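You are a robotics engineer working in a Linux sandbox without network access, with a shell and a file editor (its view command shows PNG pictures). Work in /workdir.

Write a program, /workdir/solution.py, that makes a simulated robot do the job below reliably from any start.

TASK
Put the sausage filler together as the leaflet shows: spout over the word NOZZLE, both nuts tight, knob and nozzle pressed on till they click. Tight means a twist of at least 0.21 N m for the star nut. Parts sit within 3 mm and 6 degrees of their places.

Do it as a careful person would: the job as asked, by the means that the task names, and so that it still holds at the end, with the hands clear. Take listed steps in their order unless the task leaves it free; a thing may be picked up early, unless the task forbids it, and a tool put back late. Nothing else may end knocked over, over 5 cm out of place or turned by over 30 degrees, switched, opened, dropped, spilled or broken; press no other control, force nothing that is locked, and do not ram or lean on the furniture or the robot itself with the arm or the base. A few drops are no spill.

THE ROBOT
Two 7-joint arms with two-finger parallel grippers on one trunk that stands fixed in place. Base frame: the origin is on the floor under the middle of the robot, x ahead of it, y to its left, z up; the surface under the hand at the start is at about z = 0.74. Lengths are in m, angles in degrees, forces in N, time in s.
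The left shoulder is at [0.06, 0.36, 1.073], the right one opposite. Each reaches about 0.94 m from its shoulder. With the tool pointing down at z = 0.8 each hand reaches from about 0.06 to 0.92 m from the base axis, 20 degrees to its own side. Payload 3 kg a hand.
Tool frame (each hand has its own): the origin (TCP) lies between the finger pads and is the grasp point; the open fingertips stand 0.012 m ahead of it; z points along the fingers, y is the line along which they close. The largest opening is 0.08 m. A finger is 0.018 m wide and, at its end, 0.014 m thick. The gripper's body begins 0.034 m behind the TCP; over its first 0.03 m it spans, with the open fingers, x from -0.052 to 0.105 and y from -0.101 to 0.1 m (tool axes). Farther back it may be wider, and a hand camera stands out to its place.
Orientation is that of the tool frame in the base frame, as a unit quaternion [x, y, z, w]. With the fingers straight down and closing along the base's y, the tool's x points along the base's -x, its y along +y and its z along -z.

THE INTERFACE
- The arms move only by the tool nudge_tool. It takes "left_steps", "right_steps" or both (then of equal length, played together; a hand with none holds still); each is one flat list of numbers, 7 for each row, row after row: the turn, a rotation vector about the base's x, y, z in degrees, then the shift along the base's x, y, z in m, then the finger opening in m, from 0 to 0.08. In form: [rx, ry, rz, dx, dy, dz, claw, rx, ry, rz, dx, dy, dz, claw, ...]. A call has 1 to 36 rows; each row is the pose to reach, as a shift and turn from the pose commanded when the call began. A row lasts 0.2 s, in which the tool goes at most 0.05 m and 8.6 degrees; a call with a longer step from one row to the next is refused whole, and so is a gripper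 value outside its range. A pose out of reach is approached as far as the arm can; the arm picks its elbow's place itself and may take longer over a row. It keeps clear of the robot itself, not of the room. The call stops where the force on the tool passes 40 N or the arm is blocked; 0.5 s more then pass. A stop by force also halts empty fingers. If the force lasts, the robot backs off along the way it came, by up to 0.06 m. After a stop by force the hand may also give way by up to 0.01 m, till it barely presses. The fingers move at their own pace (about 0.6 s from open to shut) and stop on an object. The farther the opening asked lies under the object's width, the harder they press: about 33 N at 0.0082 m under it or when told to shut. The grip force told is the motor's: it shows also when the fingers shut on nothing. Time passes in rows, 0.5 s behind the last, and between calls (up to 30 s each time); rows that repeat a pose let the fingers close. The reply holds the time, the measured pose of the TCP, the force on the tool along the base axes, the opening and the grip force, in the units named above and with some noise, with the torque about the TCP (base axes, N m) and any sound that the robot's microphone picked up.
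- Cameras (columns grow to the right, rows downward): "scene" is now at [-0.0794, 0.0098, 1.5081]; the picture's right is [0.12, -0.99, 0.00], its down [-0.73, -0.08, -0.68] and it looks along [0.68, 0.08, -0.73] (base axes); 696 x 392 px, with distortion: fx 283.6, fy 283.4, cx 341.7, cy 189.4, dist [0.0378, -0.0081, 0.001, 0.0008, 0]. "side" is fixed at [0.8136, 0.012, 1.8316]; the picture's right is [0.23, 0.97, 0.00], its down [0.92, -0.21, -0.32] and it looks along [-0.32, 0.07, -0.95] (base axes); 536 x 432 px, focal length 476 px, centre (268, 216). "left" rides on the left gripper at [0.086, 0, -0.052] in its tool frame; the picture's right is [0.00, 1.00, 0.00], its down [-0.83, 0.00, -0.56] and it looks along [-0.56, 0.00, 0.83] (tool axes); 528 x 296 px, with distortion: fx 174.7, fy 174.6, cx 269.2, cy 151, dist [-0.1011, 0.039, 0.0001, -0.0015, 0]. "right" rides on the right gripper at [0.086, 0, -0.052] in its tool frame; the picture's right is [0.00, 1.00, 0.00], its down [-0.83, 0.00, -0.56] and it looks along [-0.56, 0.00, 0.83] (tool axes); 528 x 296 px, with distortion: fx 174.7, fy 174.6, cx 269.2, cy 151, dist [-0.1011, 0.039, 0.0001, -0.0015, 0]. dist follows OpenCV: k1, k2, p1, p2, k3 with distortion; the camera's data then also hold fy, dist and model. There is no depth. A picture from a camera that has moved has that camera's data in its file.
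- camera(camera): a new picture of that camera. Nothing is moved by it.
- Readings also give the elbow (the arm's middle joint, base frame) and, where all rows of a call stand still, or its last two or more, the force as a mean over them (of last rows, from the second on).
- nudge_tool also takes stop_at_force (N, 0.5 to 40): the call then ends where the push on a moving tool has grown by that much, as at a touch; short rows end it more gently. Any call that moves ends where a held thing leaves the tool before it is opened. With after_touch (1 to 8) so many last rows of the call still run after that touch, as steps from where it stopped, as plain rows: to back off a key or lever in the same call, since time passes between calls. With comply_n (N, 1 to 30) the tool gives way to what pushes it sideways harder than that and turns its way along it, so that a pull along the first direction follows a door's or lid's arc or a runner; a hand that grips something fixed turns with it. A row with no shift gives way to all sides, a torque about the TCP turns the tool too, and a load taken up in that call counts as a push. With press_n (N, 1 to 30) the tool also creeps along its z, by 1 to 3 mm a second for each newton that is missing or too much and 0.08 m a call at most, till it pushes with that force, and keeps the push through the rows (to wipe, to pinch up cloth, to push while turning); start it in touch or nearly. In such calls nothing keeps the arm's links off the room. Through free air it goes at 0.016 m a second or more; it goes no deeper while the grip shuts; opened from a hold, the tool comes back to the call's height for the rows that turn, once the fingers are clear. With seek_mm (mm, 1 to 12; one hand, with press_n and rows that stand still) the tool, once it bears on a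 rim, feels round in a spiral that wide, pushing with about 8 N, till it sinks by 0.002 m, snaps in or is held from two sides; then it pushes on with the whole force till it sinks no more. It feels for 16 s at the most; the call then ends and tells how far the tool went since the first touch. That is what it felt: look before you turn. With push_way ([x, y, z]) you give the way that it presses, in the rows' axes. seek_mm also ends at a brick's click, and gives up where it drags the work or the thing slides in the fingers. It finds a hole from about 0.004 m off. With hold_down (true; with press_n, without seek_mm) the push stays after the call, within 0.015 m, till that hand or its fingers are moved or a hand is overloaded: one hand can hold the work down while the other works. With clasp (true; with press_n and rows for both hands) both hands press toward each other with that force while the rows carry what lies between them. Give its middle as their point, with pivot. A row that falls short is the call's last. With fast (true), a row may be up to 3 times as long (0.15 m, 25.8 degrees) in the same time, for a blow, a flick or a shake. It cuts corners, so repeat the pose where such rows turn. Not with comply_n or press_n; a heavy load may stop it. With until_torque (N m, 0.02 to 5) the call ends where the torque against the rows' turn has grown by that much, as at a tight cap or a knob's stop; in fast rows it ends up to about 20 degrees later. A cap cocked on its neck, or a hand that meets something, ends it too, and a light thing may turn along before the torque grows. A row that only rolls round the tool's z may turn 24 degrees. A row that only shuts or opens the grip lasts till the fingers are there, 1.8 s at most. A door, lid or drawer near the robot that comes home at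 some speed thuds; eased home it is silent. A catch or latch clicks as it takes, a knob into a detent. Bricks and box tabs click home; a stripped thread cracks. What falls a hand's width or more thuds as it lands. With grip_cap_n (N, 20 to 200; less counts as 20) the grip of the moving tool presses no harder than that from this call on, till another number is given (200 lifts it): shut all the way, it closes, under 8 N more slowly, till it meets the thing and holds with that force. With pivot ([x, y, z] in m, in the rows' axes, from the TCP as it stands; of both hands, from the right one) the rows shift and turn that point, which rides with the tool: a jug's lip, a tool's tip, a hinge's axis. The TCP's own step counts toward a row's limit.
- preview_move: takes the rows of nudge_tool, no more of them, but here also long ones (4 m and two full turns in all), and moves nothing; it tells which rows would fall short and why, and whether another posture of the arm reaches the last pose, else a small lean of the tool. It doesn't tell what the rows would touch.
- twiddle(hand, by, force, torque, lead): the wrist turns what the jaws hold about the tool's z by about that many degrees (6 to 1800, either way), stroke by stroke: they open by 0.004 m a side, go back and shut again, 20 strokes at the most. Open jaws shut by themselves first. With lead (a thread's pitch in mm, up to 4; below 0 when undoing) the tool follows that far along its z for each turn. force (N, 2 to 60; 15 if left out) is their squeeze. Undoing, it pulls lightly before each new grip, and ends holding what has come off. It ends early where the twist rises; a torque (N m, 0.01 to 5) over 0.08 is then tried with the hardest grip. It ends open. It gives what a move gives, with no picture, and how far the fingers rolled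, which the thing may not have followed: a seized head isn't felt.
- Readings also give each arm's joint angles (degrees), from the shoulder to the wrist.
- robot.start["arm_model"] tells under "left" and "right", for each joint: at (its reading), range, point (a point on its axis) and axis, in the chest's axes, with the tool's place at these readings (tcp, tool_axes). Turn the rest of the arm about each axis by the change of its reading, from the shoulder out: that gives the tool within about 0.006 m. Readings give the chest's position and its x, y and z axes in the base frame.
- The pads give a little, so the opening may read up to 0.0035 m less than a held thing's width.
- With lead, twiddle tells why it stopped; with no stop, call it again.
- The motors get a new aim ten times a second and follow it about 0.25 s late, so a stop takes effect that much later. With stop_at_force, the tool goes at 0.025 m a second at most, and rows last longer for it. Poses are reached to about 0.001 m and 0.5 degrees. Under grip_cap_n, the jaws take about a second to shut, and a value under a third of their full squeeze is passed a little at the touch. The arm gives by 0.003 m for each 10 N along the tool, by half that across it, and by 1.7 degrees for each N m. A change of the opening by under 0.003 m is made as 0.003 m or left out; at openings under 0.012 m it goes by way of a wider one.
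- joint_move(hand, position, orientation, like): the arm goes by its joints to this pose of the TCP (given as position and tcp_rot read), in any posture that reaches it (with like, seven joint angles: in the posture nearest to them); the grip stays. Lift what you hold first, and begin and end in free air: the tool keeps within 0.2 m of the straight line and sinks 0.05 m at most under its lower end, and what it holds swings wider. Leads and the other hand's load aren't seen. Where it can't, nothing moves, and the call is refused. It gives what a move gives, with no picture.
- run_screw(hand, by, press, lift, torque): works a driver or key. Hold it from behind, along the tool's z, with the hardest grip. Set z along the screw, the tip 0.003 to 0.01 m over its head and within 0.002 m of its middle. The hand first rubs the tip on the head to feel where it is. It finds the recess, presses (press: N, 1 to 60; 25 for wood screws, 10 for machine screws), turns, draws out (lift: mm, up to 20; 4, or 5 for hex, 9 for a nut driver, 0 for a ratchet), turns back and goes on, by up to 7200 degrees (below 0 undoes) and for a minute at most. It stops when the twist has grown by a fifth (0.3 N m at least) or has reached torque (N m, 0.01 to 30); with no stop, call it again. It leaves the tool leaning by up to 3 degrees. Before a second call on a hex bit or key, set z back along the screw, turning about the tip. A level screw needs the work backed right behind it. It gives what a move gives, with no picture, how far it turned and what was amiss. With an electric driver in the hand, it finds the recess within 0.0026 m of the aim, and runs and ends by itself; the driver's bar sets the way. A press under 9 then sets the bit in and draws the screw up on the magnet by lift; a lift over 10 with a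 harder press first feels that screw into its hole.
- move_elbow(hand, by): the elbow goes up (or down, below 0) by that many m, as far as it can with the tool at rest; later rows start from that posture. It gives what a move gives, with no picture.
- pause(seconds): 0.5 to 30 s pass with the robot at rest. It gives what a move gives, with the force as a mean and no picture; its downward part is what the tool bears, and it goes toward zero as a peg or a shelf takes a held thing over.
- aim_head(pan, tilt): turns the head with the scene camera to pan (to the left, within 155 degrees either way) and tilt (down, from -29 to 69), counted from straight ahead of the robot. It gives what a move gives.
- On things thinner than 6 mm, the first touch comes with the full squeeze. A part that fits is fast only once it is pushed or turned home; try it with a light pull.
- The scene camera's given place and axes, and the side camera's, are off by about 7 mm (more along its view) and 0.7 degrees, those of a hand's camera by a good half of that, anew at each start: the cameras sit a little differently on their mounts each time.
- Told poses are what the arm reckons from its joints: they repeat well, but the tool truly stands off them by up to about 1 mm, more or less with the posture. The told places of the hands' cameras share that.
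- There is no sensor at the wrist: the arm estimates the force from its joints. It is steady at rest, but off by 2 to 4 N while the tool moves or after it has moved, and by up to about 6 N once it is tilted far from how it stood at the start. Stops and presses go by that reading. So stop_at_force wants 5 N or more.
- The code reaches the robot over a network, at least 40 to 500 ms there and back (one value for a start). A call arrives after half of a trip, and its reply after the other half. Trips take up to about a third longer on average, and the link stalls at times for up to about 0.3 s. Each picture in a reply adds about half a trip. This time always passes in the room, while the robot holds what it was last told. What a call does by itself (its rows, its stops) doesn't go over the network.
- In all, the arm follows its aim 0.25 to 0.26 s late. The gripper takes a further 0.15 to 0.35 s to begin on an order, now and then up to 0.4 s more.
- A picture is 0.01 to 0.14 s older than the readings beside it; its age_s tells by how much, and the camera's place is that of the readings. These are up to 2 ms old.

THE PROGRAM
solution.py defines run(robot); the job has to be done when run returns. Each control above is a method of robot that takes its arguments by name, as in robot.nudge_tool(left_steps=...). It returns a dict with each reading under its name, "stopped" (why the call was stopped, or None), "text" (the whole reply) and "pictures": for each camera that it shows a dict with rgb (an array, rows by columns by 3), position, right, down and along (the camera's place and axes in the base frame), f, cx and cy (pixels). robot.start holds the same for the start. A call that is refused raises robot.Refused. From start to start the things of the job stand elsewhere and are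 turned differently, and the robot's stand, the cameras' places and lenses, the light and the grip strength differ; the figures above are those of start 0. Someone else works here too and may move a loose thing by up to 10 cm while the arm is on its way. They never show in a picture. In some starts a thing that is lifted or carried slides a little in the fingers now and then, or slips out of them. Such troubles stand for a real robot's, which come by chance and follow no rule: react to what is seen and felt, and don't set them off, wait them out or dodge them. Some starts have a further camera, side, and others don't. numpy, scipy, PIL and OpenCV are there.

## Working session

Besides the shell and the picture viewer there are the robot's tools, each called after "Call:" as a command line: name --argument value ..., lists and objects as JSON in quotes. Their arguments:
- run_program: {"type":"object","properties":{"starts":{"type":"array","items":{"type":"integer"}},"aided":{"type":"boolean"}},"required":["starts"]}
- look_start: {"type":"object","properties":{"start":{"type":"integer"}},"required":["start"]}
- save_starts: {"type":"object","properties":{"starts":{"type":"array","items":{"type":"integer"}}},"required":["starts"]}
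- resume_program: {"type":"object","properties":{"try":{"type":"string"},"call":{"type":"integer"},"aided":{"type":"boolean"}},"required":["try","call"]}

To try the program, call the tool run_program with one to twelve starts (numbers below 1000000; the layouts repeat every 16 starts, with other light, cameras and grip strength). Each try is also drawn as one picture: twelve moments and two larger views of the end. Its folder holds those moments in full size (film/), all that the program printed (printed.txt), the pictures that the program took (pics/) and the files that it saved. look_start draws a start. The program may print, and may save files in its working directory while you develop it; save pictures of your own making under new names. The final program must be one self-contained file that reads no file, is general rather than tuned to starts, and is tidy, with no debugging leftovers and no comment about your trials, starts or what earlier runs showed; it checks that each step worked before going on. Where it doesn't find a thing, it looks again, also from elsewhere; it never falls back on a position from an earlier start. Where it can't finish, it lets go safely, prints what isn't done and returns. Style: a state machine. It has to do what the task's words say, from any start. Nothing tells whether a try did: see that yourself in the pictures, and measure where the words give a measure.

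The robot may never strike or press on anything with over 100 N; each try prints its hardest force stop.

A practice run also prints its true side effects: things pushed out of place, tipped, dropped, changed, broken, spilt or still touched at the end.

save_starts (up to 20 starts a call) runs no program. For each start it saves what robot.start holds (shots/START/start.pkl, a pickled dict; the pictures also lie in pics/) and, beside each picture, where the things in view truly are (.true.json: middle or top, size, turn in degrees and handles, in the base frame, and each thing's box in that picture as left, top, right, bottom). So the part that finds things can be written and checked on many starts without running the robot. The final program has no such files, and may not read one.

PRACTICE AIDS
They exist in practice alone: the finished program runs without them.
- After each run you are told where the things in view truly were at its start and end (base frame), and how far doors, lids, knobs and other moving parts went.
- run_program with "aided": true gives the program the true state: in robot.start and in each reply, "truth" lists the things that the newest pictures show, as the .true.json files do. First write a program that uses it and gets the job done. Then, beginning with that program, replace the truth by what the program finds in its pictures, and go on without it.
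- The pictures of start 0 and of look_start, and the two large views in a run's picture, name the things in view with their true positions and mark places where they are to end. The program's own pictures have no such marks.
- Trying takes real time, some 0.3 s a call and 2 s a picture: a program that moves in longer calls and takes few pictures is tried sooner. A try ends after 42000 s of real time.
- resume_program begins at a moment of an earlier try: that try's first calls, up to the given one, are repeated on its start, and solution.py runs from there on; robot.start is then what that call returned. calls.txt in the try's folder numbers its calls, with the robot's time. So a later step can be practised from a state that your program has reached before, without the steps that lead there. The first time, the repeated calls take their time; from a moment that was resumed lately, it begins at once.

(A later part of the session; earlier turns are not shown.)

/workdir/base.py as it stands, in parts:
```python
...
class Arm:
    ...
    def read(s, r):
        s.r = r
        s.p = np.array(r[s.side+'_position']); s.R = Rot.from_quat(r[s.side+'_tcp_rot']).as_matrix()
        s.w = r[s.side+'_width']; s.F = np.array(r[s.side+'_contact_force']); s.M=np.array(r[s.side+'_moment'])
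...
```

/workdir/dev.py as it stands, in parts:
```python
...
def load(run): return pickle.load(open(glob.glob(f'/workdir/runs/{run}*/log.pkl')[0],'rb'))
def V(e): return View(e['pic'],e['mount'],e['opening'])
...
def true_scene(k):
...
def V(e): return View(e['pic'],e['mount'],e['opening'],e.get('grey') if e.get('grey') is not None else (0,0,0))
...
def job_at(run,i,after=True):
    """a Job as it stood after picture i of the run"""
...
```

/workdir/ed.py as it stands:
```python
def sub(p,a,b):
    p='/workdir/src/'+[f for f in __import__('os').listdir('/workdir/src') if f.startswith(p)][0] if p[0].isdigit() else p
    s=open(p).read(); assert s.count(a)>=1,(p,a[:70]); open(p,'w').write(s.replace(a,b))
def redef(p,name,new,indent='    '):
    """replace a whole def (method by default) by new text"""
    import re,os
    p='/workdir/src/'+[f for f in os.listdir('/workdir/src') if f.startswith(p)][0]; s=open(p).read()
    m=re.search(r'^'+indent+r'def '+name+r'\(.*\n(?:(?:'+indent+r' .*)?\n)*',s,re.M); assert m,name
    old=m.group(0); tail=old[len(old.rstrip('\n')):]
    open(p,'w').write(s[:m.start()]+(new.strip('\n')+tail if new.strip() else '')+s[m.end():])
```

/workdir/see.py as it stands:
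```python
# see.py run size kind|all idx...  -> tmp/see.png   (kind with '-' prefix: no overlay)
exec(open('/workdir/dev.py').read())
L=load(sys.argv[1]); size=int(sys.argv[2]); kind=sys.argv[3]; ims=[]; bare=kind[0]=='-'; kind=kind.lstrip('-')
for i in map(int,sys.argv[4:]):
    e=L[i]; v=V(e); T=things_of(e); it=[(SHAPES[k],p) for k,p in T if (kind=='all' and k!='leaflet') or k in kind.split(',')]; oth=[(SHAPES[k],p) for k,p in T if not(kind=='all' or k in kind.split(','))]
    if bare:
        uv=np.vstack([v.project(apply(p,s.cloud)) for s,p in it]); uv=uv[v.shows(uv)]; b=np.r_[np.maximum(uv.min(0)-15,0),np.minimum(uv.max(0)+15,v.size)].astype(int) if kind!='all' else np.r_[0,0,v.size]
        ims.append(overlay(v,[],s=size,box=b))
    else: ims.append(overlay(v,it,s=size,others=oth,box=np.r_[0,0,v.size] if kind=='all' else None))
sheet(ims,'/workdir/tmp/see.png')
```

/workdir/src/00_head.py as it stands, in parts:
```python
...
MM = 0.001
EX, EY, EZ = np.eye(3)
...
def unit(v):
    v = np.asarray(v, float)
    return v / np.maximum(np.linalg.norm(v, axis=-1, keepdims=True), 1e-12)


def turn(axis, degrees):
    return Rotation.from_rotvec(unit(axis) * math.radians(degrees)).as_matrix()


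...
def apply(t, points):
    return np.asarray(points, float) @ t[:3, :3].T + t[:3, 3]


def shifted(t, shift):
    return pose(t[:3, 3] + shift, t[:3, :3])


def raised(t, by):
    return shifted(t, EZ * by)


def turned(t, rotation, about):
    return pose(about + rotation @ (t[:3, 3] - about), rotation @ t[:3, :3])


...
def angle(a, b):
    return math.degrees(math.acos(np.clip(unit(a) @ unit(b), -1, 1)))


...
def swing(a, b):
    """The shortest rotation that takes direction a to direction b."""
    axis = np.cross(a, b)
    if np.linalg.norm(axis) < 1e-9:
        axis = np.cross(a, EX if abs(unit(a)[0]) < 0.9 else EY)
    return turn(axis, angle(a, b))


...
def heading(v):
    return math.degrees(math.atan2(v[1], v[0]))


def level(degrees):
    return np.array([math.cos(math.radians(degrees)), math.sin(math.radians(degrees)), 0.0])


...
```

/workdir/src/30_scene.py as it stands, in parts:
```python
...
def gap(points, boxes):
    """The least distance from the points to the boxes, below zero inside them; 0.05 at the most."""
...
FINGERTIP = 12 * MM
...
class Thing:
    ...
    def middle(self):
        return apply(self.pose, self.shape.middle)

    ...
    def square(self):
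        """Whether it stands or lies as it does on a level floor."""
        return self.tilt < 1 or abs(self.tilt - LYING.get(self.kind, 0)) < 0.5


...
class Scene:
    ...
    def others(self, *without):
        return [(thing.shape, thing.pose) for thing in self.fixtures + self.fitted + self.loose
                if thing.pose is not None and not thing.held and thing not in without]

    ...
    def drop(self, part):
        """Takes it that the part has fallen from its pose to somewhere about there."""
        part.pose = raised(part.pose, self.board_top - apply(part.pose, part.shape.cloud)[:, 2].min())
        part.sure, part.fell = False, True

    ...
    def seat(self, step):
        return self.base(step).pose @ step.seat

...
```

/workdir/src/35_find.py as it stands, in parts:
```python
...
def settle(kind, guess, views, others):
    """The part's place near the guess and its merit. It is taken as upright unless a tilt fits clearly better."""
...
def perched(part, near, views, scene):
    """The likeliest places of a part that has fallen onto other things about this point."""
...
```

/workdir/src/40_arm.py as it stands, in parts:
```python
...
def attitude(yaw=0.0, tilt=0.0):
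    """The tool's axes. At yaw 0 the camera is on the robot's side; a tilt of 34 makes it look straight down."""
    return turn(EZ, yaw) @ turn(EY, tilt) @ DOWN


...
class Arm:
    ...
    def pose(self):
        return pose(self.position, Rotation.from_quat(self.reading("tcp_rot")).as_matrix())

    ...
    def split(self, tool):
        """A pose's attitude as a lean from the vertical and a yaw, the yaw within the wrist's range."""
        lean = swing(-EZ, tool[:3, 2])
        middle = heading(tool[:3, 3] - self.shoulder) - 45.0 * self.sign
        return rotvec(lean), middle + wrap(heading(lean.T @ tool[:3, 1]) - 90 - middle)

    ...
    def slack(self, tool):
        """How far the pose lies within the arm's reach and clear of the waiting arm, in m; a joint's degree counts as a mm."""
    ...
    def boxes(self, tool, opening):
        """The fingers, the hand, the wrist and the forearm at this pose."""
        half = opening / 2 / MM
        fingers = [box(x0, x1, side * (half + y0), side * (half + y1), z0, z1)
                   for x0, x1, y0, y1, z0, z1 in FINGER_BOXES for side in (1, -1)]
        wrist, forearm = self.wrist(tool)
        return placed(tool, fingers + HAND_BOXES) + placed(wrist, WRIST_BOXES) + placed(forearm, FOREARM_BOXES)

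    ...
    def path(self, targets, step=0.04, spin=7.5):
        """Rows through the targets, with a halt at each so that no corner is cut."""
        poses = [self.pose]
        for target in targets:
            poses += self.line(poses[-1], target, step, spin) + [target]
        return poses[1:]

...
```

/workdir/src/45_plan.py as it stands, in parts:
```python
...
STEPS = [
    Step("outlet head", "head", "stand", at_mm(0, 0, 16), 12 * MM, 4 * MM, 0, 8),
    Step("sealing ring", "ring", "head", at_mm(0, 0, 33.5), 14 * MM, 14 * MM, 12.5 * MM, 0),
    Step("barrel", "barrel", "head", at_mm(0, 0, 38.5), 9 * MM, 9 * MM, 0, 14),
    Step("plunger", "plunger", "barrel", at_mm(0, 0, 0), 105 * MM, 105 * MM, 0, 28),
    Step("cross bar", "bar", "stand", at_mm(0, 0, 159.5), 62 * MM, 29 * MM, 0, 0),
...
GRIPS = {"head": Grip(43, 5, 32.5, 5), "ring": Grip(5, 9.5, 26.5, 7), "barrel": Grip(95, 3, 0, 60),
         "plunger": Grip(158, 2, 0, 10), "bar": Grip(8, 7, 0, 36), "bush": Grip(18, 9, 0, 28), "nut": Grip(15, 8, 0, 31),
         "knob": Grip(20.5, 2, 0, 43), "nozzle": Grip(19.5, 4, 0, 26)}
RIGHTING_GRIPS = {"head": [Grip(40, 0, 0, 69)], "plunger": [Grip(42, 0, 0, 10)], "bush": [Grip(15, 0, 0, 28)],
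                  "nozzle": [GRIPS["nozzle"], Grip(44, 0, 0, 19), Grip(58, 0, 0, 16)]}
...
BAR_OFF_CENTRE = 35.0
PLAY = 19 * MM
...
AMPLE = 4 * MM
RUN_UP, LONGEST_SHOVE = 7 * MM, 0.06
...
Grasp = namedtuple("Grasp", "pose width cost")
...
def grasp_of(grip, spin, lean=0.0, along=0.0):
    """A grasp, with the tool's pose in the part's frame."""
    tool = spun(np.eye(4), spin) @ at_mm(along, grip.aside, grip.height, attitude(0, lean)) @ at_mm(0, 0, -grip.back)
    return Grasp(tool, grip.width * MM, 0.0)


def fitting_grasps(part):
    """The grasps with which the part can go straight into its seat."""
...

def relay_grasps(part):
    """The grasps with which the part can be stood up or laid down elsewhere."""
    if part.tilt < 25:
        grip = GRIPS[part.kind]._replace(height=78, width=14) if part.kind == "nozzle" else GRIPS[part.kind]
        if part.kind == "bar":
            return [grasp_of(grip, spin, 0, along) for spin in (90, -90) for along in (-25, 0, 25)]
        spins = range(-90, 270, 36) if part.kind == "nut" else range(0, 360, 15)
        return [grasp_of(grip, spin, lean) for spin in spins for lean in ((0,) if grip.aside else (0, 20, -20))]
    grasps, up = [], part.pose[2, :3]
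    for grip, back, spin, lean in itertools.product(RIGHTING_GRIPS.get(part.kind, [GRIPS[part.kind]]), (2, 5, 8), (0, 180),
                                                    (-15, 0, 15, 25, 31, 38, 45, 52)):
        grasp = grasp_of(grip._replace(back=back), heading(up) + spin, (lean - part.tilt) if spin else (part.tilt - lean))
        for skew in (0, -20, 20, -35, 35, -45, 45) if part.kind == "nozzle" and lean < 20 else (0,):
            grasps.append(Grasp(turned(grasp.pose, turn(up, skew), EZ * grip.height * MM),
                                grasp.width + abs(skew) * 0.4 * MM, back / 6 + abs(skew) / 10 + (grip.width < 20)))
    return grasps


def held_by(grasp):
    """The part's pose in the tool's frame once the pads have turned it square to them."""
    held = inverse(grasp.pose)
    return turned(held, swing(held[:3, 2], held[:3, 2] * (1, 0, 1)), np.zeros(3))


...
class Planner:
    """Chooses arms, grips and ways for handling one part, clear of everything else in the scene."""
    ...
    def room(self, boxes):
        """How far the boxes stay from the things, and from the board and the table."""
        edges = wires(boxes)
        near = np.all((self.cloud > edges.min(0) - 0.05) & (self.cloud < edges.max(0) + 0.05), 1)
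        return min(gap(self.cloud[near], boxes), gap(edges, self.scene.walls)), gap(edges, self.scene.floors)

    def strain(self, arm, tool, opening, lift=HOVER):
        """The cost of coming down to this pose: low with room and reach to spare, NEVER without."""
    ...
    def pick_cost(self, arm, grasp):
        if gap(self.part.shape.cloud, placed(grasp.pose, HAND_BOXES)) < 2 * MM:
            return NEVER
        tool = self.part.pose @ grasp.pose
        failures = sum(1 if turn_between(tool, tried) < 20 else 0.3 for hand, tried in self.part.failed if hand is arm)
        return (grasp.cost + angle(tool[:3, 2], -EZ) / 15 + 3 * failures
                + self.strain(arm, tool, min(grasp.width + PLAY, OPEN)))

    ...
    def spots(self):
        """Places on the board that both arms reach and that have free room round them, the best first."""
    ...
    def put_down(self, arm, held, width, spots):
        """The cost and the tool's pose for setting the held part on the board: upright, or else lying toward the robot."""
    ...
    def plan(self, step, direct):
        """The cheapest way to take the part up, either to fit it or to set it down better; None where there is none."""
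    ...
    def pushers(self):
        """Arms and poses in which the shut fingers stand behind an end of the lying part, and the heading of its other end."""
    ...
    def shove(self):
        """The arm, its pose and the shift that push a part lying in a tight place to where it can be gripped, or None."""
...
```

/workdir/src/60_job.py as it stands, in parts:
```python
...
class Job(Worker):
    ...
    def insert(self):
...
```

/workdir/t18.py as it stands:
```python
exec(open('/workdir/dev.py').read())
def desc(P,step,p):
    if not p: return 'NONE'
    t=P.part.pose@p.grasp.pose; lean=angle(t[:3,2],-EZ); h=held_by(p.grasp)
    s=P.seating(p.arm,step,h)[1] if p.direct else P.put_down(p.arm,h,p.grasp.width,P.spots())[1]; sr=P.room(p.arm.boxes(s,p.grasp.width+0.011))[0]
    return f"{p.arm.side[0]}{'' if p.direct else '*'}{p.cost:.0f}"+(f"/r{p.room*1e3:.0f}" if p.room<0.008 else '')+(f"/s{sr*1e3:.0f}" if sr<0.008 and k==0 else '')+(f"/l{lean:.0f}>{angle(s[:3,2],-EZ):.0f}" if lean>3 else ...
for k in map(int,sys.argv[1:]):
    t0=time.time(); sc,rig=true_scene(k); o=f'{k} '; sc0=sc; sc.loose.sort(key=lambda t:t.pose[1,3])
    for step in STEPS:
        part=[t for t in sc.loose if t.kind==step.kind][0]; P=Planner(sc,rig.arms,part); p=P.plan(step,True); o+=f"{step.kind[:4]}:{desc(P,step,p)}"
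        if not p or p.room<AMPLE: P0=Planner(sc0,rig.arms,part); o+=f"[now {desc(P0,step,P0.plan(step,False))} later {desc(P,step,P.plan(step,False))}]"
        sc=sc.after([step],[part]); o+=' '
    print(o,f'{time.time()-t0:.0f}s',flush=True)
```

```bash
cd /workdir && export OMP_NUM_THREADS=1 && cat > tmp/t35.py <<'E'
exec(open('/workdir/dev.py').read())
j=job_at('024_start7',97); L=load('024_start7'); part=[t for t in j.scene.loose if t.kind=='ring'][0]; j.scene.drop(part)
vs=[V(L[i]) for i in (95,96,97)]
G=perched(part,np.r_[part.middle[:2],0.77],vs,j.scene)
part.pose=settle('ring',G[0],vs,j.scene.others(part))[0]; part.sure=True
print(part.middle,part.tilt,part.pose[:3,2],j.scene.stand.pose[:3,3])
P=Planner(j.scene,j.arms,part)
for g in fitting_grasps(part):
    t=part.pose@g.pose
    for a in j.arms[:1]:
        tv=turned(t,swing(t[:3,2],-EZ),apply(t,EZ*0.0095))
        print(np.round(t[:3,3],3),round(a.split(t)[1]),[round(x*1e3,1) for x in P.room(a.boxes(t,g.width+PLAY))],round(a.slack(t),3),'vertical',[round(x*1e3,1) for x in P.room(a.boxes(tv,g.width+PLAY))], [round(x*1e3,1) for x in P.room(a.boxes(t,g.width+0.008))])
E
python3 tmp/t35.py
```

```text
[0.6387 0.0207 0.8161] 22.61255471553344 [0.147  0.3553 0.9231] [0.6451 0.0301 0.751 ]
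[0.665 0.015 0.827] -112 [np.float64(-25.0), 50.0] 0.097 vertical [np.float64(-13.6), 50.0] [np.float64(-25.0), 50.0]
[0.666 0.021 0.825] -97 [np.float64(-25.0), 50.0] 0.098 vertical [np.float64(-5.2), 50.0] [np.float64(-25.0), 50.0]
[0.666 0.028 0.822] -82 [np.float64(-25.0), 50.0] 0.1 vertical [np.float64(-6.2), 50.0] [np.float64(-25.0), 50.0]
[0.664 0.034 0.82 ] -67 [np.float64(-25.0), np.float64(48.4)] 0.104 vertical [np.float64(-13.3), 50.0] [np.float64(-25.0), np.float64(49.9)]
[0.661 0.04  0.818] -52 [np.float64(-25.0), np.float64(45.8)] 0.109 vertical [np.float64(-9.3), 50.0] [np.float64(-25.0), np.float64(47.6)]
[0.656 0.044 0.817] -37 [np.float64(-25.0), np.float64(44.5)] 0.115 vertical [np.float64(-16.4), 50.0] [np.float64(-25.0), np.float64(46.6)]
[0.65  0.048 0.817] -22 [np.float64(-25.0), np.float64(44.7)] 0.109 vertical [np.float64(-21.3), 50.0] [np.float64(-25.0), np.float64(46.8)]
[0.643 0.049 0.817] -7 [np.float64(-26.7), np.float64(44.5)] 0.094 vertical [np.float64(-23.6), 50.0] [np.float64(-26.7), np.float64(46.6)]
[0.636 0.05  0.818] 8 [np.float64(-26.7), np.float64(45.8)] 0.079 vertical [np.float64(-23.4), 50.0] [np.float64(-26.7), np.float64(47.6)]
[0.63  0.048 0.82 ] 23 [np.float64(-26.7), np.float64(48.4)] 0.064 vertical [np.float64(-18.5), 50.0] [np.float64(-26.7), np.float64(49.9)]
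[0.624 0.045 0.822] 38 [np.float64(-26.7), 50.0] 0.048 vertical [np.float64(-16.1), 50.0] [np.float64(-26.7), 50.0]
[0.619 0.041 0.825] 53 [np.float64(-26.7), 50.0] 0.033 vertical [np.float64(-13.7), 50.0] [np.float64(-26.7), 50.0]
[0.616 0.035 0.827] 68 [np.float64(-26.7), 50.0] 0.017 vertical [np.float64(-8.1), 50.0] [np.float64(-26.7), 50.0]
[0.614 0.029 0.83 ] 83 [np.float64(-25.6), 50.0] 0.001 vertical [np.float64(-2.8), 50.0] [np.float64(-25.6), 50.0]
[0.615 0.022 0.832] 98 [np.float64(-25.0), 50.0] -0.014 vertical [np.float64(-1.1), 50.0] [np.float64(-25.0), 50.0]
[0.617 0.016 0.834] -247 [np.float64(-25.0), 50.0] -0.011 vertical [np.float64(-4.7), 50.0] [np.float64(-25.0), 50.0]
[0.62  0.01  0.836] -232 [np.float64(-25.0), 50.0] -0.017 vertical [np.float64(-12.7), 50.0] [np.float64(-25.0), 50.0]
[0.625 0.006 0.837] -217 [np.float64(-25.0), 50.0] -0.002 vertical [np.float64(-9.1), 50.0] [np.float64(-25.0), 50.0]
[0.631 0.002 0.837] -202 [np.float64(-25.0), 50.0] 0.014 vertical [np.float64(-11.2), 50.0] [np.float64(-25.0), 50.0]
[0.638 0.001 0.837] -187 [np.float64(-25.0), 50.0] 0.029 vertical [np.float64(-18.4), 50.0] [np.float64(-25.0), 50.0]
[0.645 0.    0.836] -172 [np.float64(-25.0), 50.0] 0.044 vertical [np.float64(-21.2), 50.0] [np.float64(-25.0), 50.0]
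[0.651 0.002 0.834] -157 [np.float64(-25.0), 50.0] 0.059 vertical [np.float64(-16.5), 50.0] [np.float64(-25.0), 50.0]
[0.657 0.005 0.832] -142 [np.float64(-25.0), 50.0] 0.074 vertical [np.float64(-6.5), 50.0] [np.float64(-25.0), 50.0]
[0.662 0.009 0.83 ] -127 [np.float64(-25.0), 50.0] 0.088 vertical [np.float64(-13.1), 50.0] [np.float64(-25.0), 50.0]
```

```bash
cd /workdir && export OMP_NUM_THREADS=1 && cat > tmp/e3.py <<'E'
import sys; sys.path.insert(0,'/workdir')
from ed import *
redef('45','fitting_grasps','''
def all_round(kind, grip):
    """The grip, on either side for a wall, with the spins from which the part can be taken."""
    spins = (90, -90) if kind == "bar" else range(-90, 270, 36 if kind == "nut" else 15)
    return itertools.product({grip, grip._replace(aside=-grip.aside)}, spins)


def fitting_grasps(part):
    """The grasps with which the part can go straight into its seat."""
    grip = GRIPS[part.kind]
    if part.kind == "nozzle":
        return [grasp_of(grip, heading(part.pose[2, :3]), lean) for lean in (62, 65, 68)] if part.tilt > 60 else []
    if part.tilt > 25:
        return []
    if part.kind == "bar":
        return [grasp_of(grip, spin, lean, BAR_OFF_CENTRE)._replace(cost=lean / 5) for spin in (90, -90) for lean in (0, 10)]
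    return [grasp_of(*way, lean) for lean in ((0, 15, -15) if part.kind == "plunger" else (0,)) for way in all_round(part.kind, grip)]


def plumb_grasps(part):
    """Grasps with the hand about upright for a part that leans on something; the pads will turn it square."""
    grasps, grip = [], GRIPS[part.kind]
    for way, lean in itertools.product(all_round(part.kind, grip), (0, 7, -7)):
        grasp = grasp_of(*way)
        pads = apply(grasp.pose, EZ * grip.back * MM)
        tool = turned(grasp.pose, swing(-EZ, -part.pose[2, :3]), pads)
        grasps.append(Grasp(turned(tool, turn(tool[:3, 1], lean), pads), grasp.width, 1 + abs(tool[2, 1]) * 10))
    return grasps
''',indent='')
redef('45','relay_grasps','''
def relay_grasps(part):
    """The grasps with which the part can be stood up or laid down elsewhere."""
    grasps, up = plumb_grasps(part) if 3 < part.tilt < 35 else [], part.pose[2, :3]
    if part.tilt < 25:
        grip = GRIPS[part.kind]._replace(height=78, width=14) if part.kind == "nozzle" else GRIPS[part.kind]
        variants = [(0, -25), (0, 0), (0, 25)] if part.kind == "bar" else [(0, 0)] if grip.aside else [(0, 0), (20, 0), (-20, 0)]
        return grasps + [grasp_of(*way, *variant) for way in all_round(part.kind, grip) for variant in variants]
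    for grip, back, spin, lean in itertools.product(RIGHTING_GRIPS.get(part.kind, [GRIPS[part.kind]]), (2, 5, 8), (0, 180),
                                                    (-15, 0, 15, 25, 31, 38, 45, 52)):
        grasp = grasp_of(grip._replace(back=back), heading(up) + spin, (lean - part.tilt) if spin else (part.tilt - lean))
        for skew in (0, -20, 20, -35, 35, -45, 45) if part.kind == "nozzle" and lean < 20 else (0,):
            grasps.append(Grasp(turned(grasp.pose, turn(up, skew), EZ * grip.height * MM),
                                grasp.width + abs(skew) * 0.4 * MM, back / 6 + abs(skew) / 10 + (grip.width < 20)))
    return grasps
''',indent='')
sub('45','itertools.product({grip, grip._replace(aside=-grip.aside)}, spins)','itertools.product(dict.fromkeys([grip, grip._replace(aside=-grip.aside)]), spins)')
E
python3 tmp/e3.py && python3 t34.py | tail -2; (python3 t18.py 0 1 2 3 4 5 6 7 > tmp/p0.txt & python3 t18.py 8 9 10 11 12 13 14 15 > tmp/p1.txt; wait; cat tmp/p0.txt tmp/p1.txt)
```

```text
[0.6391 0.0162 0.8149] 30 -> [0.6389 0.0203 0.8154] 22 0.37
None
0 head:l5/s6 ring:l8/s2 barr:l4 plun:l4 bar:r7/s4 bush:l8/s2 nut:r4 nut:r4 knob:r4 nozz:r12/s7/l32>28  5s
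1 head:l5 ring:l8 barr:l4 plun:l4 bar:r8/r8 bush:r9 nut:r4 nut:r4 knob:r4 nozz:r12/r6/l29>25  4s
2 head:l6 ring:l8 barr:l5 plun:l5/l15>15 bar:r6 bush:NONE[now r*20/r6/t90/w28 later r*20/r6/t90/w28] nut:r4 nut:r4 knob:r4 nozz:r12/l32>28  8s
3 head:l6 ring:l8 barr:l6 plun:l5/l15>15 bar:r7 bush:r8 nut:r4 nut:l4 knob:r4 nozz:NONE[now r*7/t95/w26 later r*7/t95/w26]  23s
4 head:l6 ring:l8 barr:l4 plun:l4 bar:r8 bush:r8 nut:r4 nut:r4 knob:r4 nozz:NONE[now NONE later NONE]  10s
5 head:l6 ring:l8 barr:l4 plun:r4 bar:r6 bush:r9 nut:NONE[now l*16/t9/w31 later l*15/t9/w31] nut:r5 knob:r4 nozz:NONE[now r*10/r8/t95/w24 later r*10/r8/t95/w24]  29s
6 head:l5 ring:l8 barr:NONE[now l*10/l31>61/t0/w60 later l*10/l31>61/t0/w60] plun:l4 bar:NONE[now r*4/t0/w36 later r*4/t0/w36] bush:r11 nut:NONE[now r*13/l31>52/t6/w31 later r*11/l31>52/t6/w31] nut:NONE[now r*4/t0/w31 later r*4/t0/w31] knob:l4 nozz:NONE[now r*10/t95/w24 later r*10/t95/w24]  37s
7 head:l5 ring:l8 barr:l4 plun:l4 bar:r7 bush:r9 nut:r4 nut:r4 knob:NONE[now r*9/t8/w43 later r*9/t8/w43] nozz:NONE[now r*7/t95/w26 later r*6/t95/w26]  26s
8 head:l5 ring:l8 barr:l4 plun:l5/l15>15 bar:r7 bush:l9/l5>0 nut:r4 nut:r5 knob:r4 nozz:r13/r6/l29>25  5s
9 head:l6 ring:l8 barr:l4 plun:l4 bar:r6 bush:l9 nut:r4 nut:r4 knob:r4 nozz:r11/l30>25  5s
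10 head:l5 ring:l9 barr:l4 plun:l4 bar:r7 bush:l9 nut:r6 nut:NONE[now r*9/l45>16/t0/w31 later r*9/l45>16/t0/w31] knob:r4 nozz:NONE[now r*7/t95/w19 later r*6/r7/t95/w26]  36s
11 head:l5 ring:l8 barr:l4 plun:l5/l15>15 bar:r7 bush:NONE[now l*9/l17>20/t0/w28 later l*9/l17>20/t0/w28] nut:r4 nut:r4 knob:r4 nozz:NONE[now NONE later NONE]  18s
12 head:l5 ring:l8 barr:l4 plun:l4 bar:r8 bush:l8 nut:r4 nut:l4 knob:r4 nozz:NONE[now r*7/r4/t95/w26 later r*7/t95/w34]  17s
13 head:l5 ring:l8 barr:NONE[now l*11/l31>59/t0/w60 later l*11/l31>59/t0/w60] plun:l4 bar:r7 bush:r9 nut:r4 nut:l4 knob:r4 nozz:r12/l30>25  11s
14 head:l5 ring:l8 barr:NONE[now l*12/l31>60/t0/w60 later l*10/l31>60/t0/w60] plun:l4 bar:r7 bush:r9 nut:r4 nut:l4 knob:l4 nozz:r13/l29>25  10s
15 head:l5 ring:l8 barr:NONE[now l*6/l20>20/t0/w60 later l*6/l20>20/t0/w60] plun:l4 bar:r7 bush:l8 nut:r4 nut:l6/l11>0 knob:l4 nozz:NONE[now l*15/l15>12/t95/w37 later NONE]  20s
```

```bash
cd /workdir && export OMP_NUM_THREADS=1 && cat > tmp/t35.py <<'E'
exec(open('/workdir/dev.py').read())
j=job_at('024_start7',97); L=load('024_start7'); part=[t for t in j.scene.loose if t.kind=='ring'][0]; j.scene.drop(part)
vs=[V(L[i]) for i in (95,96,97)]
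G=perched(part,np.r_[part.middle[:2],0.77],vs,j.scene)
part.pose=settle('ring',G[0],vs,j.scene.others(part))[0]; part.sure=True
P=Planner(j.scene,j.arms,part); out=[]
for g in plumb_grasps(part):
    t=part.pose@g.pose
    for a in j.arms:
        B=a.boxes(t,g.width+PLAY); r=[P.room([b])[0] for b in B]
        out.append((round(min(r)*1e3,1),int(np.argmin(r)),a.side,np.round(t[:3,3],3),round(a.split(t)[1]),round(a.slack(t),3),round(P.room(a.boxes(raised(t,.03),g.width+PLAY))[0]*1e3,1),round(P.pick_cost(a,g),1),round(g.cost,1),round(P.put_down(a,held_by(g),g.width,P.spots())[0],1) if min(r)>0 else None))
for o in sorted(out,key=lambda o:-o[0])[:12]: print(o)
E
python3 tmp/t35.py
```

```text
(np.float64(-0.2), 12, 'left', array([0.613, 0.027, 0.83 ]), 83, 0.001, np.float64(4.4), np.float64(inf), np.float64(2.0), None)
(np.float64(-0.2), 12, 'right', array([0.613, 0.027, 0.83 ]), 83, np.float64(0.099), np.float64(4.4), np.float64(inf), np.float64(2.0), None)
(np.float64(-0.2), 12, 'left', array([0.613, 0.027, 0.83 ]), -97, 0.132, np.float64(6.4), np.float64(inf), np.float64(2.0), None)
(np.float64(-0.2), 12, 'right', array([0.613, 0.027, 0.83 ]), -97, -0.019, np.float64(6.4), np.float64(inf), np.float64(2.0), None)
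(np.float64(-1.1), 12, 'left', array([0.613, 0.019, 0.833]), 98, -0.014, np.float64(7.9), np.float64(inf), np.float64(2.9), None)
(np.float64(-1.1), 12, 'right', array([0.613, 0.019, 0.833]), 98, np.float64(0.121), np.float64(7.9), np.float64(inf), np.float64(2.9), None)
(np.float64(-1.1), 12, 'left', array([0.613, 0.019, 0.833]), -82, np.float64(0.142), np.float64(5.9), np.float64(inf), np.float64(2.9), None)
(np.float64(-1.1), 12, 'right', array([0.613, 0.019, 0.833]), -82, -0.002, np.float64(5.9), np.float64(inf), np.float64(2.9), None)
(np.float64(-2.1), 12, 'left', array([0.613, 0.02 , 0.833]), 98, -0.014, np.float64(8.3), np.float64(inf), np.float64(2.9), None)
(np.float64(-2.1), 12, 'right', array([0.613, 0.02 , 0.833]), 98, np.float64(0.109), np.float64(8.3), np.float64(inf), np.float64(2.9), None)
(np.float64(-2.1), 12, 'left', array([0.613, 0.02 , 0.833]), -82, 0.137, np.float64(6.4), np.float64(inf), np.float64(2.9), None)
(np.float64(-2.1), 12, 'right', array([0.613, 0.02 , 0.833]), -82, -0.007, np.float64(6.4), np.float64(inf), np.float64(2.9), None)
```

```bash
cd /workdir && export OMP_NUM_THREADS=1 && cat > tmp/e3.py <<'E'
import sys; sys.path.insert(0,'/workdir')
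from ed import *
sub('45','def all_round(kind, grip):','def all_round(kind, grip, step=15):')
sub('45','36 if kind == "nut" else 15)\n    return itertools','36 if kind == "nut" else step)\n    return itertools')
sub('45','itertools.product(all_round(part.kind, grip), (0, 7, -7))','itertools.product(all_round(part.kind, grip, 5), (0, 5, -5))')
E
python3 tmp/e3.py && time python3 t34.py | tail -1; cat > t19.py <<'E'
exec(open('/workdir/dev.py').read())
for k in (4,11,15):
    t0=time.time(); sc,rig=true_scene(k); part=[t for t in sc.loose if t.kind=='nozzle'][0]
    for it in range(5):
        P=Planner(sc,rig.arms,part); r=P.plan(STEPS[-1],False)
        print(k,part.middle,round(heading(part.pose[:3,2])),'wall gap',round(gap(apply(part.pose,part.shape.cloud),sc.walls),3),'relay',r and (r.arm.side,round(r.cost,1),round(r.room*1e3,1)))
        if r and r.room>AMPLE: break
        d=P.shove(); print('   ',d and (d[0].side,np.round(np.degrees(d[0].split(d[1])[0])),round(d[0].split(d[1])[1]),d[1][:3,3],d[2],round(heading(d[2])),[round(x*1e3,1) for x in P.room(d[0].boxes(d[1],0))]),round(time.time()-t0,1))
        if not d: break
        part.pose=shifted(part.pose,d[2]-unit(d[2])*RUN_UP)
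E
python3 t19.py; python3 t32.py
```

```text
('right', np.float64(27.021628630854586), False, np.float64(0.004063495297001056), 4.999999999999992, array([0.613 , 0.0263, 0.8305]))
4 [ 0.7782 -0.0645  0.7517] 98 wall gap 0.005 relay None
    None 3.4
11 [ 0.6533 -0.0574  0.7507] 104 wall gap 0.003 relay None
    None 6.2
15 [0.634  0.0557 0.7615] 63 wall gap 0.038 relay ('left', np.float64(14.7), np.float64(11.3))
start [0.7784 0.1743 0.8401] -125.99869059311186 goal [ 0.6795 -0.0194  1.0154] -89.90060774763079 0.04876056285356811
0.98 [(50, 41), (50, 50), (11, 56), (-8, 58), (22, 56)]
1.02 [(50, 32), (50, 42), (34, 48), (32, 50), (39, 48)]
1.06 [(50, 22), (50, 31), (50, 37), (50, 39), (50, 37)]
True
left 11.270120648925992 [0.645  0.1311 0.7525]
start [0.62 0.58 1.07] -1.0658141036401503e-14 goal [ 0.6418 -0.1199  0.8801] 60.62890720577994 0.011759070873824499
0.98 [(50, 136), (50, 125), (50, 114), (50, 103), (50, 91), (50, 80), (24, 69), (0, 58), (25, 48), (43, 38), (50, 29), (50, 21), (50, 9)]
1.02 [(50, 136), (50, 126), (50, 114), (50, 103), (50, 91), (50, 80), (50, 69), (31, 58), (49, 48), (50, 39), (50, 30), (50, 21), (50, 1)]
1.06 [(50, 136), (50, 126), (50, 114), (50, 103), (50, 92), (50, 80), (50, 69), (50, 59), (50, 49), (50, 39), (50, 30), (50, 22), (50, -9)]
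True
[ 0.6694 -0.1493  0.7671] 4
left inf 4.6 -0.013 0.139 0.126
left inf 3.4 -0.013 0.13 0.109
left inf 4.6 -0.029 0.139 0.126
left inf 3.4 -0.055 0.13 0.109
right 4.3 inf 0.13 0.003 -0.014
right 7.3 inf 0.115 -0.024 -0.041
right 5.2 inf 0.009 0.003 -0.014
right 7.9 inf 0.009 -0.024 -0.041
real	0m11.218s
user	0m10.988s
sys	0m0.133s
```

```bash
cd /workdir && export OMP_NUM_THREADS=1 && cat > tmp/t36.py <<'E'
exec(open('/workdir/dev.py').read())
for k in (4,11):
    sc,rig=true_scene(k); part=[t for t in sc.loose if t.kind=='nozzle'][0]; P=Planner(sc,rig.arms,part)
    print(k,'leaflet',sc.fixtures[0].pose[:3,3],heading(sc.fixtures[0].pose[:3,0]),'board',sc.board[:3,3],heading(sc.board[:3,0]),'stand',sc.stand.pose[:3,3],'ends',part.pose[:3,3],apply(part.pose,EZ*.085))
    for c,a,t,ah in P.pushers()[:8]: print('  ',round(c,1),a.side,t[:3,3],round(a.split(t)[1]),round(angle(t[:3,2],-EZ)),round(ah),[round(x*1e3,1) for x in P.room(a.boxes(t,0))])
    body, things = apply(part.pose, part.shape.cloud), cKDTree(P.cloud)
    grasps = [grasp_of(GRIPS[part.kind], heading(part.pose[2, :3]) + spin, sign * (part.tilt - lean)) for spin, sign in ((0, 1), (180, -1)) for lean in (0, 38)]
    if not P.pushers(): continue
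    c,a,t,ah=P.pushers()[0]
    for aside in (-20,-10,-5,0,5,10):
        way=level(ah+aside); o=[]
        for L in np.arange(0.02,0.3,0.04):
            pts=body+way*L
            o.append(f"{gap(pts,sc.walls)*1e3:.0f}/{things.query(pts)[0].min()*1e3:.0f}/{gap(pts+EZ*6*MM,sc.floors)*1e3:.0f}|{P.strain(a,shifted(t,way*L),0.0):.0f}|{min(P.strain(h,shifted(part.pose,way*(L-0.015))@g.pose,g.width+PLAY) for h in rig.arms for g in grasps):.0f}")
        print('   ',aside,' '.join(o))
E
python3 tmp/t36.py
```

```text
4 leaflet [0.8913 0.0548 0.7423] 1.4198993748461748 board [ 0.5858 -0.0227  0.7531] 0.06409305030537246 stand [ 0.6449 -0.0204  0.7542] ends [ 0.7845 -0.1064  0.7559] [ 0.772  -0.0227  0.7476]
11 leaflet [0.7634 0.0768 0.7416] 2.7479421900948426 board [0.4351 0.0294 0.7522] 0.008195266372501392 stand [0.4948 0.03   0.7534] ends [ 0.6635 -0.0986  0.7542] [ 0.6431 -0.0163  0.7473]
   6.7 right [ 0.6609 -0.1208  0.7574] 4 20 104 [np.float64(4.8), np.float64(2.8)]
   7.1 right [ 0.6571 -0.12    0.7574] -6 20 104 [np.float64(6.7), np.float64(2.8)]
    -20 -0/3/5|6|inf -6/1/5|inf|inf -12/1/5|inf|inf -15/1/6|inf|inf -15/2/6|inf|inf -15/3/6|inf|inf -15/7/6|inf|inf
    -10 3/5/5|4|inf 4/5/5|inf|inf 4/6/5|inf|inf 5/7/5|inf|inf 6/7/6|inf|inf 7/8/6|inf|inf 8/9/6|inf|inf
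    -5 5/6/5|3|inf 9/10/5|inf|inf 13/13/5|inf|inf 17/17/5|inf|inf 21/21/5|inf|inf 25/25/6|inf|inf 29/29/1|inf|inf
    0 6/8/5|3|inf 13/14/5|inf|inf 21/21/5|inf|inf 28/28/5|inf|inf 36/36/-1|inf|inf 43/43/-5|inf|inf 50/38/-6|inf|inf
    5 8/9/5|3|inf 18/18/5|inf|inf 29/29/5|inf|inf 39/39/-2|inf|inf 50/38/-6|inf|inf 50/29/-6|inf|inf 50/20/-7|inf|inf
    10 9/10/5|2|inf 23/23/5|inf|inf 37/37/1|inf|inf 50/32/-6|inf|inf 50/23/-7|inf|inf 50/10/-7|inf|inf 50/9/-7|inf|inf
```

```bash
cd /workdir && export OMP_NUM_THREADS=1 && cat > tmp/t36.py <<'E'
exec(open('/workdir/dev.py').read())
for k in (4,11):
    sc,rig=true_scene(k); part=[t for t in sc.loose if t.kind=='nozzle'][0]; P=Planner(sc,rig.arms,part)
    floor = apply(part.pose, part.shape.cloud)[:, 2].min(); centre=apply(part.pose,EZ*.085); ahead=heading(part.middle-centre); print(k,ahead,floor)
    res=[]
    for arm,yaw,lean,roll,aside in itertools.product(rig.arms,range(-30,31,10),range(-25,1,5),(0,-10,10),(-10,-5,0)):
        o=[]
        for L in (0,0.03,0.06,0.09,0.12):
            tips=np.r_[centre[:2],floor+(3.5+abs(lean)/7+abs(roll)/4)*MM]-level(ahead)*0.022+level(ahead+aside)*L
            tool=pose(tips,attitude(yaw,lean)@turn(EX,roll))@pose(-EZ*FINGERTIP)
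            B=arm.boxes(tool,0); r=min(P.room(B)); o.append((r,tool,B))
            if r<-0.01: break
        w=min(o,key=lambda x:x[0]); res.append((w[0],arm.side,yaw,lean,roll,aside,[round(x[0]*1e3) for x in o],w[2],min(arm.slack(x[1]) for x in o)))
    for r in sorted(res,key=lambda r:-r[0])[:8]: print('  ',r[1:7],int(np.argmin([min(P.room([b])) for b in r[7]])),round(r[8],3))
E
python3 tmp/t36.py
```

```text
4 -81.54094882149776 0.7409032633361858
   ('right', 10, 0, -10, -5, [-6, -7, -8, -9, -10]) 9 -0.001
   ('right', 0, 0, -10, -10, [-11]) 15 0.005
   ('right', 0, 0, -10, -5, [-11]) 15 0.005
   ('right', 0, 0, -10, 0, [-11]) 15 0.005
   ('right', 20, 0, 0, -10, [-11]) 15 -0.01
   ('right', 20, 0, 0, -5, [-11]) 15 -0.01
   ('right', 20, 0, 0, 0, [-11]) 15 -0.01
   ('right', -10, 0, 0, -10, [-11]) 15 -0.01
11 -76.07220929706813 0.7397359629812513
   ('right', 10, 0, -10, -10, [-1, -2, -3, -3, -4]) 9 0.093
   ('right', 0, -25, -10, -10, [-5, 3, -5, 3, 3]) 10 0.065
   ('left', -10, 0, 10, -10, [-3, -4, -4, -5, -5]) 9 0.045
   ('right', 0, -25, -10, -5, [-5, 2, -6, 3, 3]) 10 0.065
   ('right', 0, -25, -10, 0, [-5, 1, -6, 3, 3]) 10 0.065
   ('right', 0, 0, -10, -10, [-6, -7, 1, 1, 0]) 15 0.083
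   ('right', -10, 0, 10, -10, [-5, -3, -7, -9, -5]) 16 0.067
   ('right', 0, 0, -10, -5, [-6, -5, -4, -7, -9]) 9 0.083
```

```bash
cd /workdir && grep -n "== \|SETBACK" runs/024_start4/log.txt | head -40; sed -n '/== DRAG/,/== PLAN/p' runs/024_start4/log.txt | cut -c1-230 | head -60; grep -n "def presses" -A45 tmp/src_024/45_plan.py; grep -n "def drag" -A28 tmp/src_024/60_job.py
```

```text
1:== SURVEY step0 
46:== PLAN step0 after call 29
47:== SEARCH step0 nozzle
59:== PLAN step0 after call 39
60:== DRAG step0 nozzle
76:== PLAN step0 after call 51
77:== SEARCH step0 nozzle
96:== PLAN step0 after call 68
97:== PICK step0 head left direct=False cost4.1 room22 lean0 w5
117:== SET_DOWN step0 head
128:== PLAN step0 after call 91
129:== SEARCH step0 head
138:== PLAN step0 after call 98
139:== PICK step0 head left direct=True cost7.6 room21 lean0 w5
156:== AIM step0 head
179:== INSERT step0 head
192:== CHECK step0 head
204:== PINCH step0 head
215:== PLAN step1 after call 147
216:== PICK step1 ring left direct=True cost7.9 room39 lean0 w7
235:== AIM step1 ring
257:== INSERT step1 ring
267:== CHECK step1 ring
279:== PLAN step2 after call 185
280:== PICK step2 barrel left direct=True cost4.2 room27 lean0 w60
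298:== AIM step2 barrel
320:== INSERT step2 barrel
332:== CHECK step2 barrel
344:== PLAN step3 after call 223
345:== PICK step3 plunger left direct=True cost3.9 room50 lean0 w10
364:== AIM step3 plunger
385:== INSERT step3 plunger
403:== CHECK step3 plunger
414:== PLAN step3 after call 265
415:== PICK step3 plunger right direct=True cost3.8 room33 lean0 w10
432:== AIM step3 plunger
441:!! SETBACK the right hand met something
442:== RECOVER step3 plunger
444:== SET_DOWN step3 plunger
456:== PLAN step3 after call 291
== DRAG step0 nozzle
#40 t108 nud r  p[777.8 -92.7 980. ] F[-0.8, -0.1, 0.1] w0.0 
#41 t109 nud r  p[779.9 -98.2 981.7] F[-0.4, 0.6, -0.5] w0.0 
#42 t111 nud r  p[780.8 -97.6 951.6] F[-0.4, 0.9, 0.0] w0.0 
#43 camera right [16]
  follow nozzle [0.75, 0.75] [ 784.7 -105.9  757. ] ax[-0.151  0.984 -0.096] yaw98.8 err[-1.  0.  2.] tilt95/95
#44 t114 nud r  p[780.4 -99.  839.4] F[0.1, 0.9, -0.1] w0.0 
#45 camera right [17]
  follow nozzle [0.63, 0.69] [ 784.6 -105.8  757. ] ax[-0.163  0.982 -0.096] yaw99.4 err[-1. -0.  2.] tilt95/95
#46 t117 nud r  p[779.3 -99.2 803.4] F[-0.1, 1.0, -0.7] w0.0 
#47 camera right [18]
  follow nozzle [0.59, 0.6] [ 783.8 -105.9  757. ] ax[-0.158  0.983 -0.096] yaw99.1 err[-2. -0.  2.] tilt95/95
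#48 t122 nud r stop_at_force=7.0 p[780.3 -99.6 780.7] F[-0.5, 0.8, 0.3] w0.0 stopped in row 21 (right hand): TOUCH
#49 t129 nud r press_n=6.0 p[ 790.4 -254.8  758.1] F[-2.7, 6.7, 6.4] w0.0 
#50 t131 nud r  p[ 790.2 -258.1  813.9] F[-1.5, 0.0, -0.9] w0.0 
#51 t132 nud r  p[ 790.3 -255.3  818.3] F[-1.4, 0.7, 0.3] w0.0 
== PLAN step0 after call 51
195:    def presses(self):
196-        """Arms and poses with which the shut fingertips can bear on the thick end of the lying part."""
197-        part, grip = self.part, GRIPS[self.part.kind]
198-        top = apply(part.pose, EZ * (grip.height - 6) * MM) + EZ * grip.width * MM / 2
199-        found = []
200-        for arm, side, skew, lean, roll in itertools.product(self.arms, (90, -90), (0, 15, -15), range(-30, 31, 10), (0, 15, -15, 28, -28)):
201-            rotation = attitude(heading(part.pose[:3, 2]) + side + skew, lean) @ turn(EX, roll)
202-            tool = pose(top, rotation) @ at_mm(0, 0, -FINGERTIP / MM)
203-            found.append((self.strain(arm, tool, 0.0) + abs(skew) / 12 + abs(lean) / 7 + abs(roll) / 9, arm, tool))
204-        return [press for press in sorted(found, key=lambda press: press[0])[:12] if press[0] < NEVER]
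205-
206-    def drag(self):
207-        """The arm, its pose and the shift that draw a part lying too near a wall to where it can be gripped, or None."""
208-        part, best = self.part, (NEVER, None)
209-        body, things = apply(part.pose, part.shape.cloud), cKDTree(self.cloud)
210-        grasps = [grasp_of(GRIPS[part.kind], heading(part.pose[2, :3]) + spin, lean)
211-                  for spin, lean in ((0, part.tilt), (180, -part.tilt))]
212-
213-        def free(shift):
214-            points = body + shift
215-            return min(gap(points, self.scene.walls), things.query(points)[0].min(), gap(points + EZ * 6 * MM, self.scene.floors))
216-
217-        least = min(free(np.zeros(3)), 3 * MM) - MM
218-        for (cost, arm, tool), end, aside in itertools.product(self.presses(), (0, 180), range(-35, 36, 5)):
219-            way = level(heading(part.pose[:3, 2]) + end + aside)
220-            for length in np.arange(0.02, 0.3, 0.02):
221-                total = cost + abs(aside) / 6 + length / 0.04
222-                if total >= best[0] or free(way * length) < least or self.strain(arm, shifted(tool, way * length), 0.0) == NEVER:
223-                    break
224-                if any(self.strain(hand, shifted(part.pose, way * (length - 0.015)) @ grasp.pose, grasp.width + PLAY) < 6
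225-                       for hand in self.arms for grasp in grasps):
226-                    best = (total, (arm, tool, way * length))
227-        return best[1]
228-
229-    def bearing(self, step):
230-        """The arm, its pose and its opening for pressing the part home with the fingertips."""
231-        height, opening = BEARINGS[step.kind]
232-        place = self.part.pose
233-        if step.kind == "nozzle":
234-            tools = [pose(apply(place, EZ * (height + 9) * MM), attitude(heading(place[:3, 2]) + yaw)) for yaw in (0, 180)]
235-        else:
236-            aside = BAR_OFF_CENTRE * (step.kind == "bar")
237-            tools = [place @ at_mm(0, side * aside, height + FINGERTIP / MM, attitude(yaw))
238-                     for side in (1, -1) for yaw in range(0, 360, 15)]
239-        cost, arm, tool = min(((self.strain(arm, tool, opening * MM), arm, tool) for arm in self.arms for tool in tools),
240-                              key=lambda found: found[0])
171:    def drag(self):
172-        arm, tool, shift = self.drag_plan
173-        part = self.part
174-        grasp = inverse(part.pose) @ tool
175-        if not self.come_over(arm, grasp, 0.0):
176-            return State.PLAN
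177-        part.sure = False
178-        if self.feel(arm, raised(part.pose @ grasp, -8 * MM)):
179-            start = arm.pose
180-            arm.play(arm.path([shifted(start, shift)], 6 * MM), press_n=6.0, push_way=[0.0, 0.0, -1.0])
181-            part.pose = shifted(part.pose, (arm.position - start[:3, 3]) * (1, 1, 0))
182-        self.go(arm, raised(arm.pose, HOVER), step=0.015)
183-        self.counts[self.done, "settled", len(STEPS) - 1] = 0
184-        return State.PLAN
185-
186-    def pick(self):
187-        arm, grasp, part = self.choice.arm, self.choice.grasp, self.part
188-        part.failed.append((arm, (part.pose @ grasp.pose)[:3, :3]))
189-        if not self.come_over(arm, grasp.pose, min(grasp.width + PLAY, OPEN)):
190-            part.failed.pop()
191-            return State.PLAN
192-        tool = part.pose @ grasp.pose
193-        self.edge_to(arm, raised(tool, 0.025))
194-        if self.feel(arm, tool, step=2.5 * MM):
195-            if arm.position[2] > tool[2, 3] + 2 * MM:
196-                raise Setback(f"the fingers met something on their way to the {part.kind}")
197-            self.go(arm, raised(arm.pose, MM))
198-        arm.grip(0.0)
199-        if not 0.4 * grasp.width < arm.opening < grasp.width + 6 * MM:
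```

```bash
cd /workdir && sed -n 76,96p runs/024_start4/log.txt | cut -c1-200; python3 see.py 024_start4 520 nozzle 16 18 19 20 21 22
```

```text
== PLAN step0 after call 51
== SEARCH step0 nozzle
#52 t136 nud r  p[ 772.5 -227.9  879.9] F[1.2, -0.8, -0.9] w0.0796 
#53 camera right [19]
#54 t142 nud r  p[ 758.  -203.4  894.8] F[1.6, -0.7, 1.8] w0.0796 
#55 t144 nud r  p[ 757.5 -202.1  875.3] F[1.3, -1.2, 3.1] w0.0796 
#56 camera right [20]
#57 t148 nud r  p[ 786.3 -265.7  948.5] F[1.4, 0.6, 0.6] w0.0796 
#58 t150 nud r  p[ 787.3 -265.7  931.5] F[1.4, -0.1, 0.9] w0.0796 
#59 camera right [21]
#60 t155 nud r  p[734.  -89.1 948. ] F[0.4, 0.4, -0.3] w0.0796 
#61 t156 nud r  p[733.9 -90.8 931.2] F[1.2, 0.5, 1.5] w0.0796 
#62 camera right [22]
#63 t160 nud r  p[733.7 -44.  932.6] F[0.5, 0.0, 0.0] w0.0796 
#64 camera right [23]
#65 t167 nud r  p[745.1 -51.7 965.2] F[1.2, -0.4, 1.3] w0.0796 
#66 t169 nud r  p[747.3 -52.2 964.8] F[2.2, -0.7, 2.1] w0.0796 
#67 t170 nud r  p[747.6 -52.7 936. ] F[1.4, 0.0, 2.4] w0.0796 
#68 camera right [24]
  closely nozzle True 0.51 [ 787.2 -105.   757. ] ax[-0.33   0.939 -0.096] yaw109.4 err[0. 1. 2.] tilt96/95
== PLAN step0 after call 68
```

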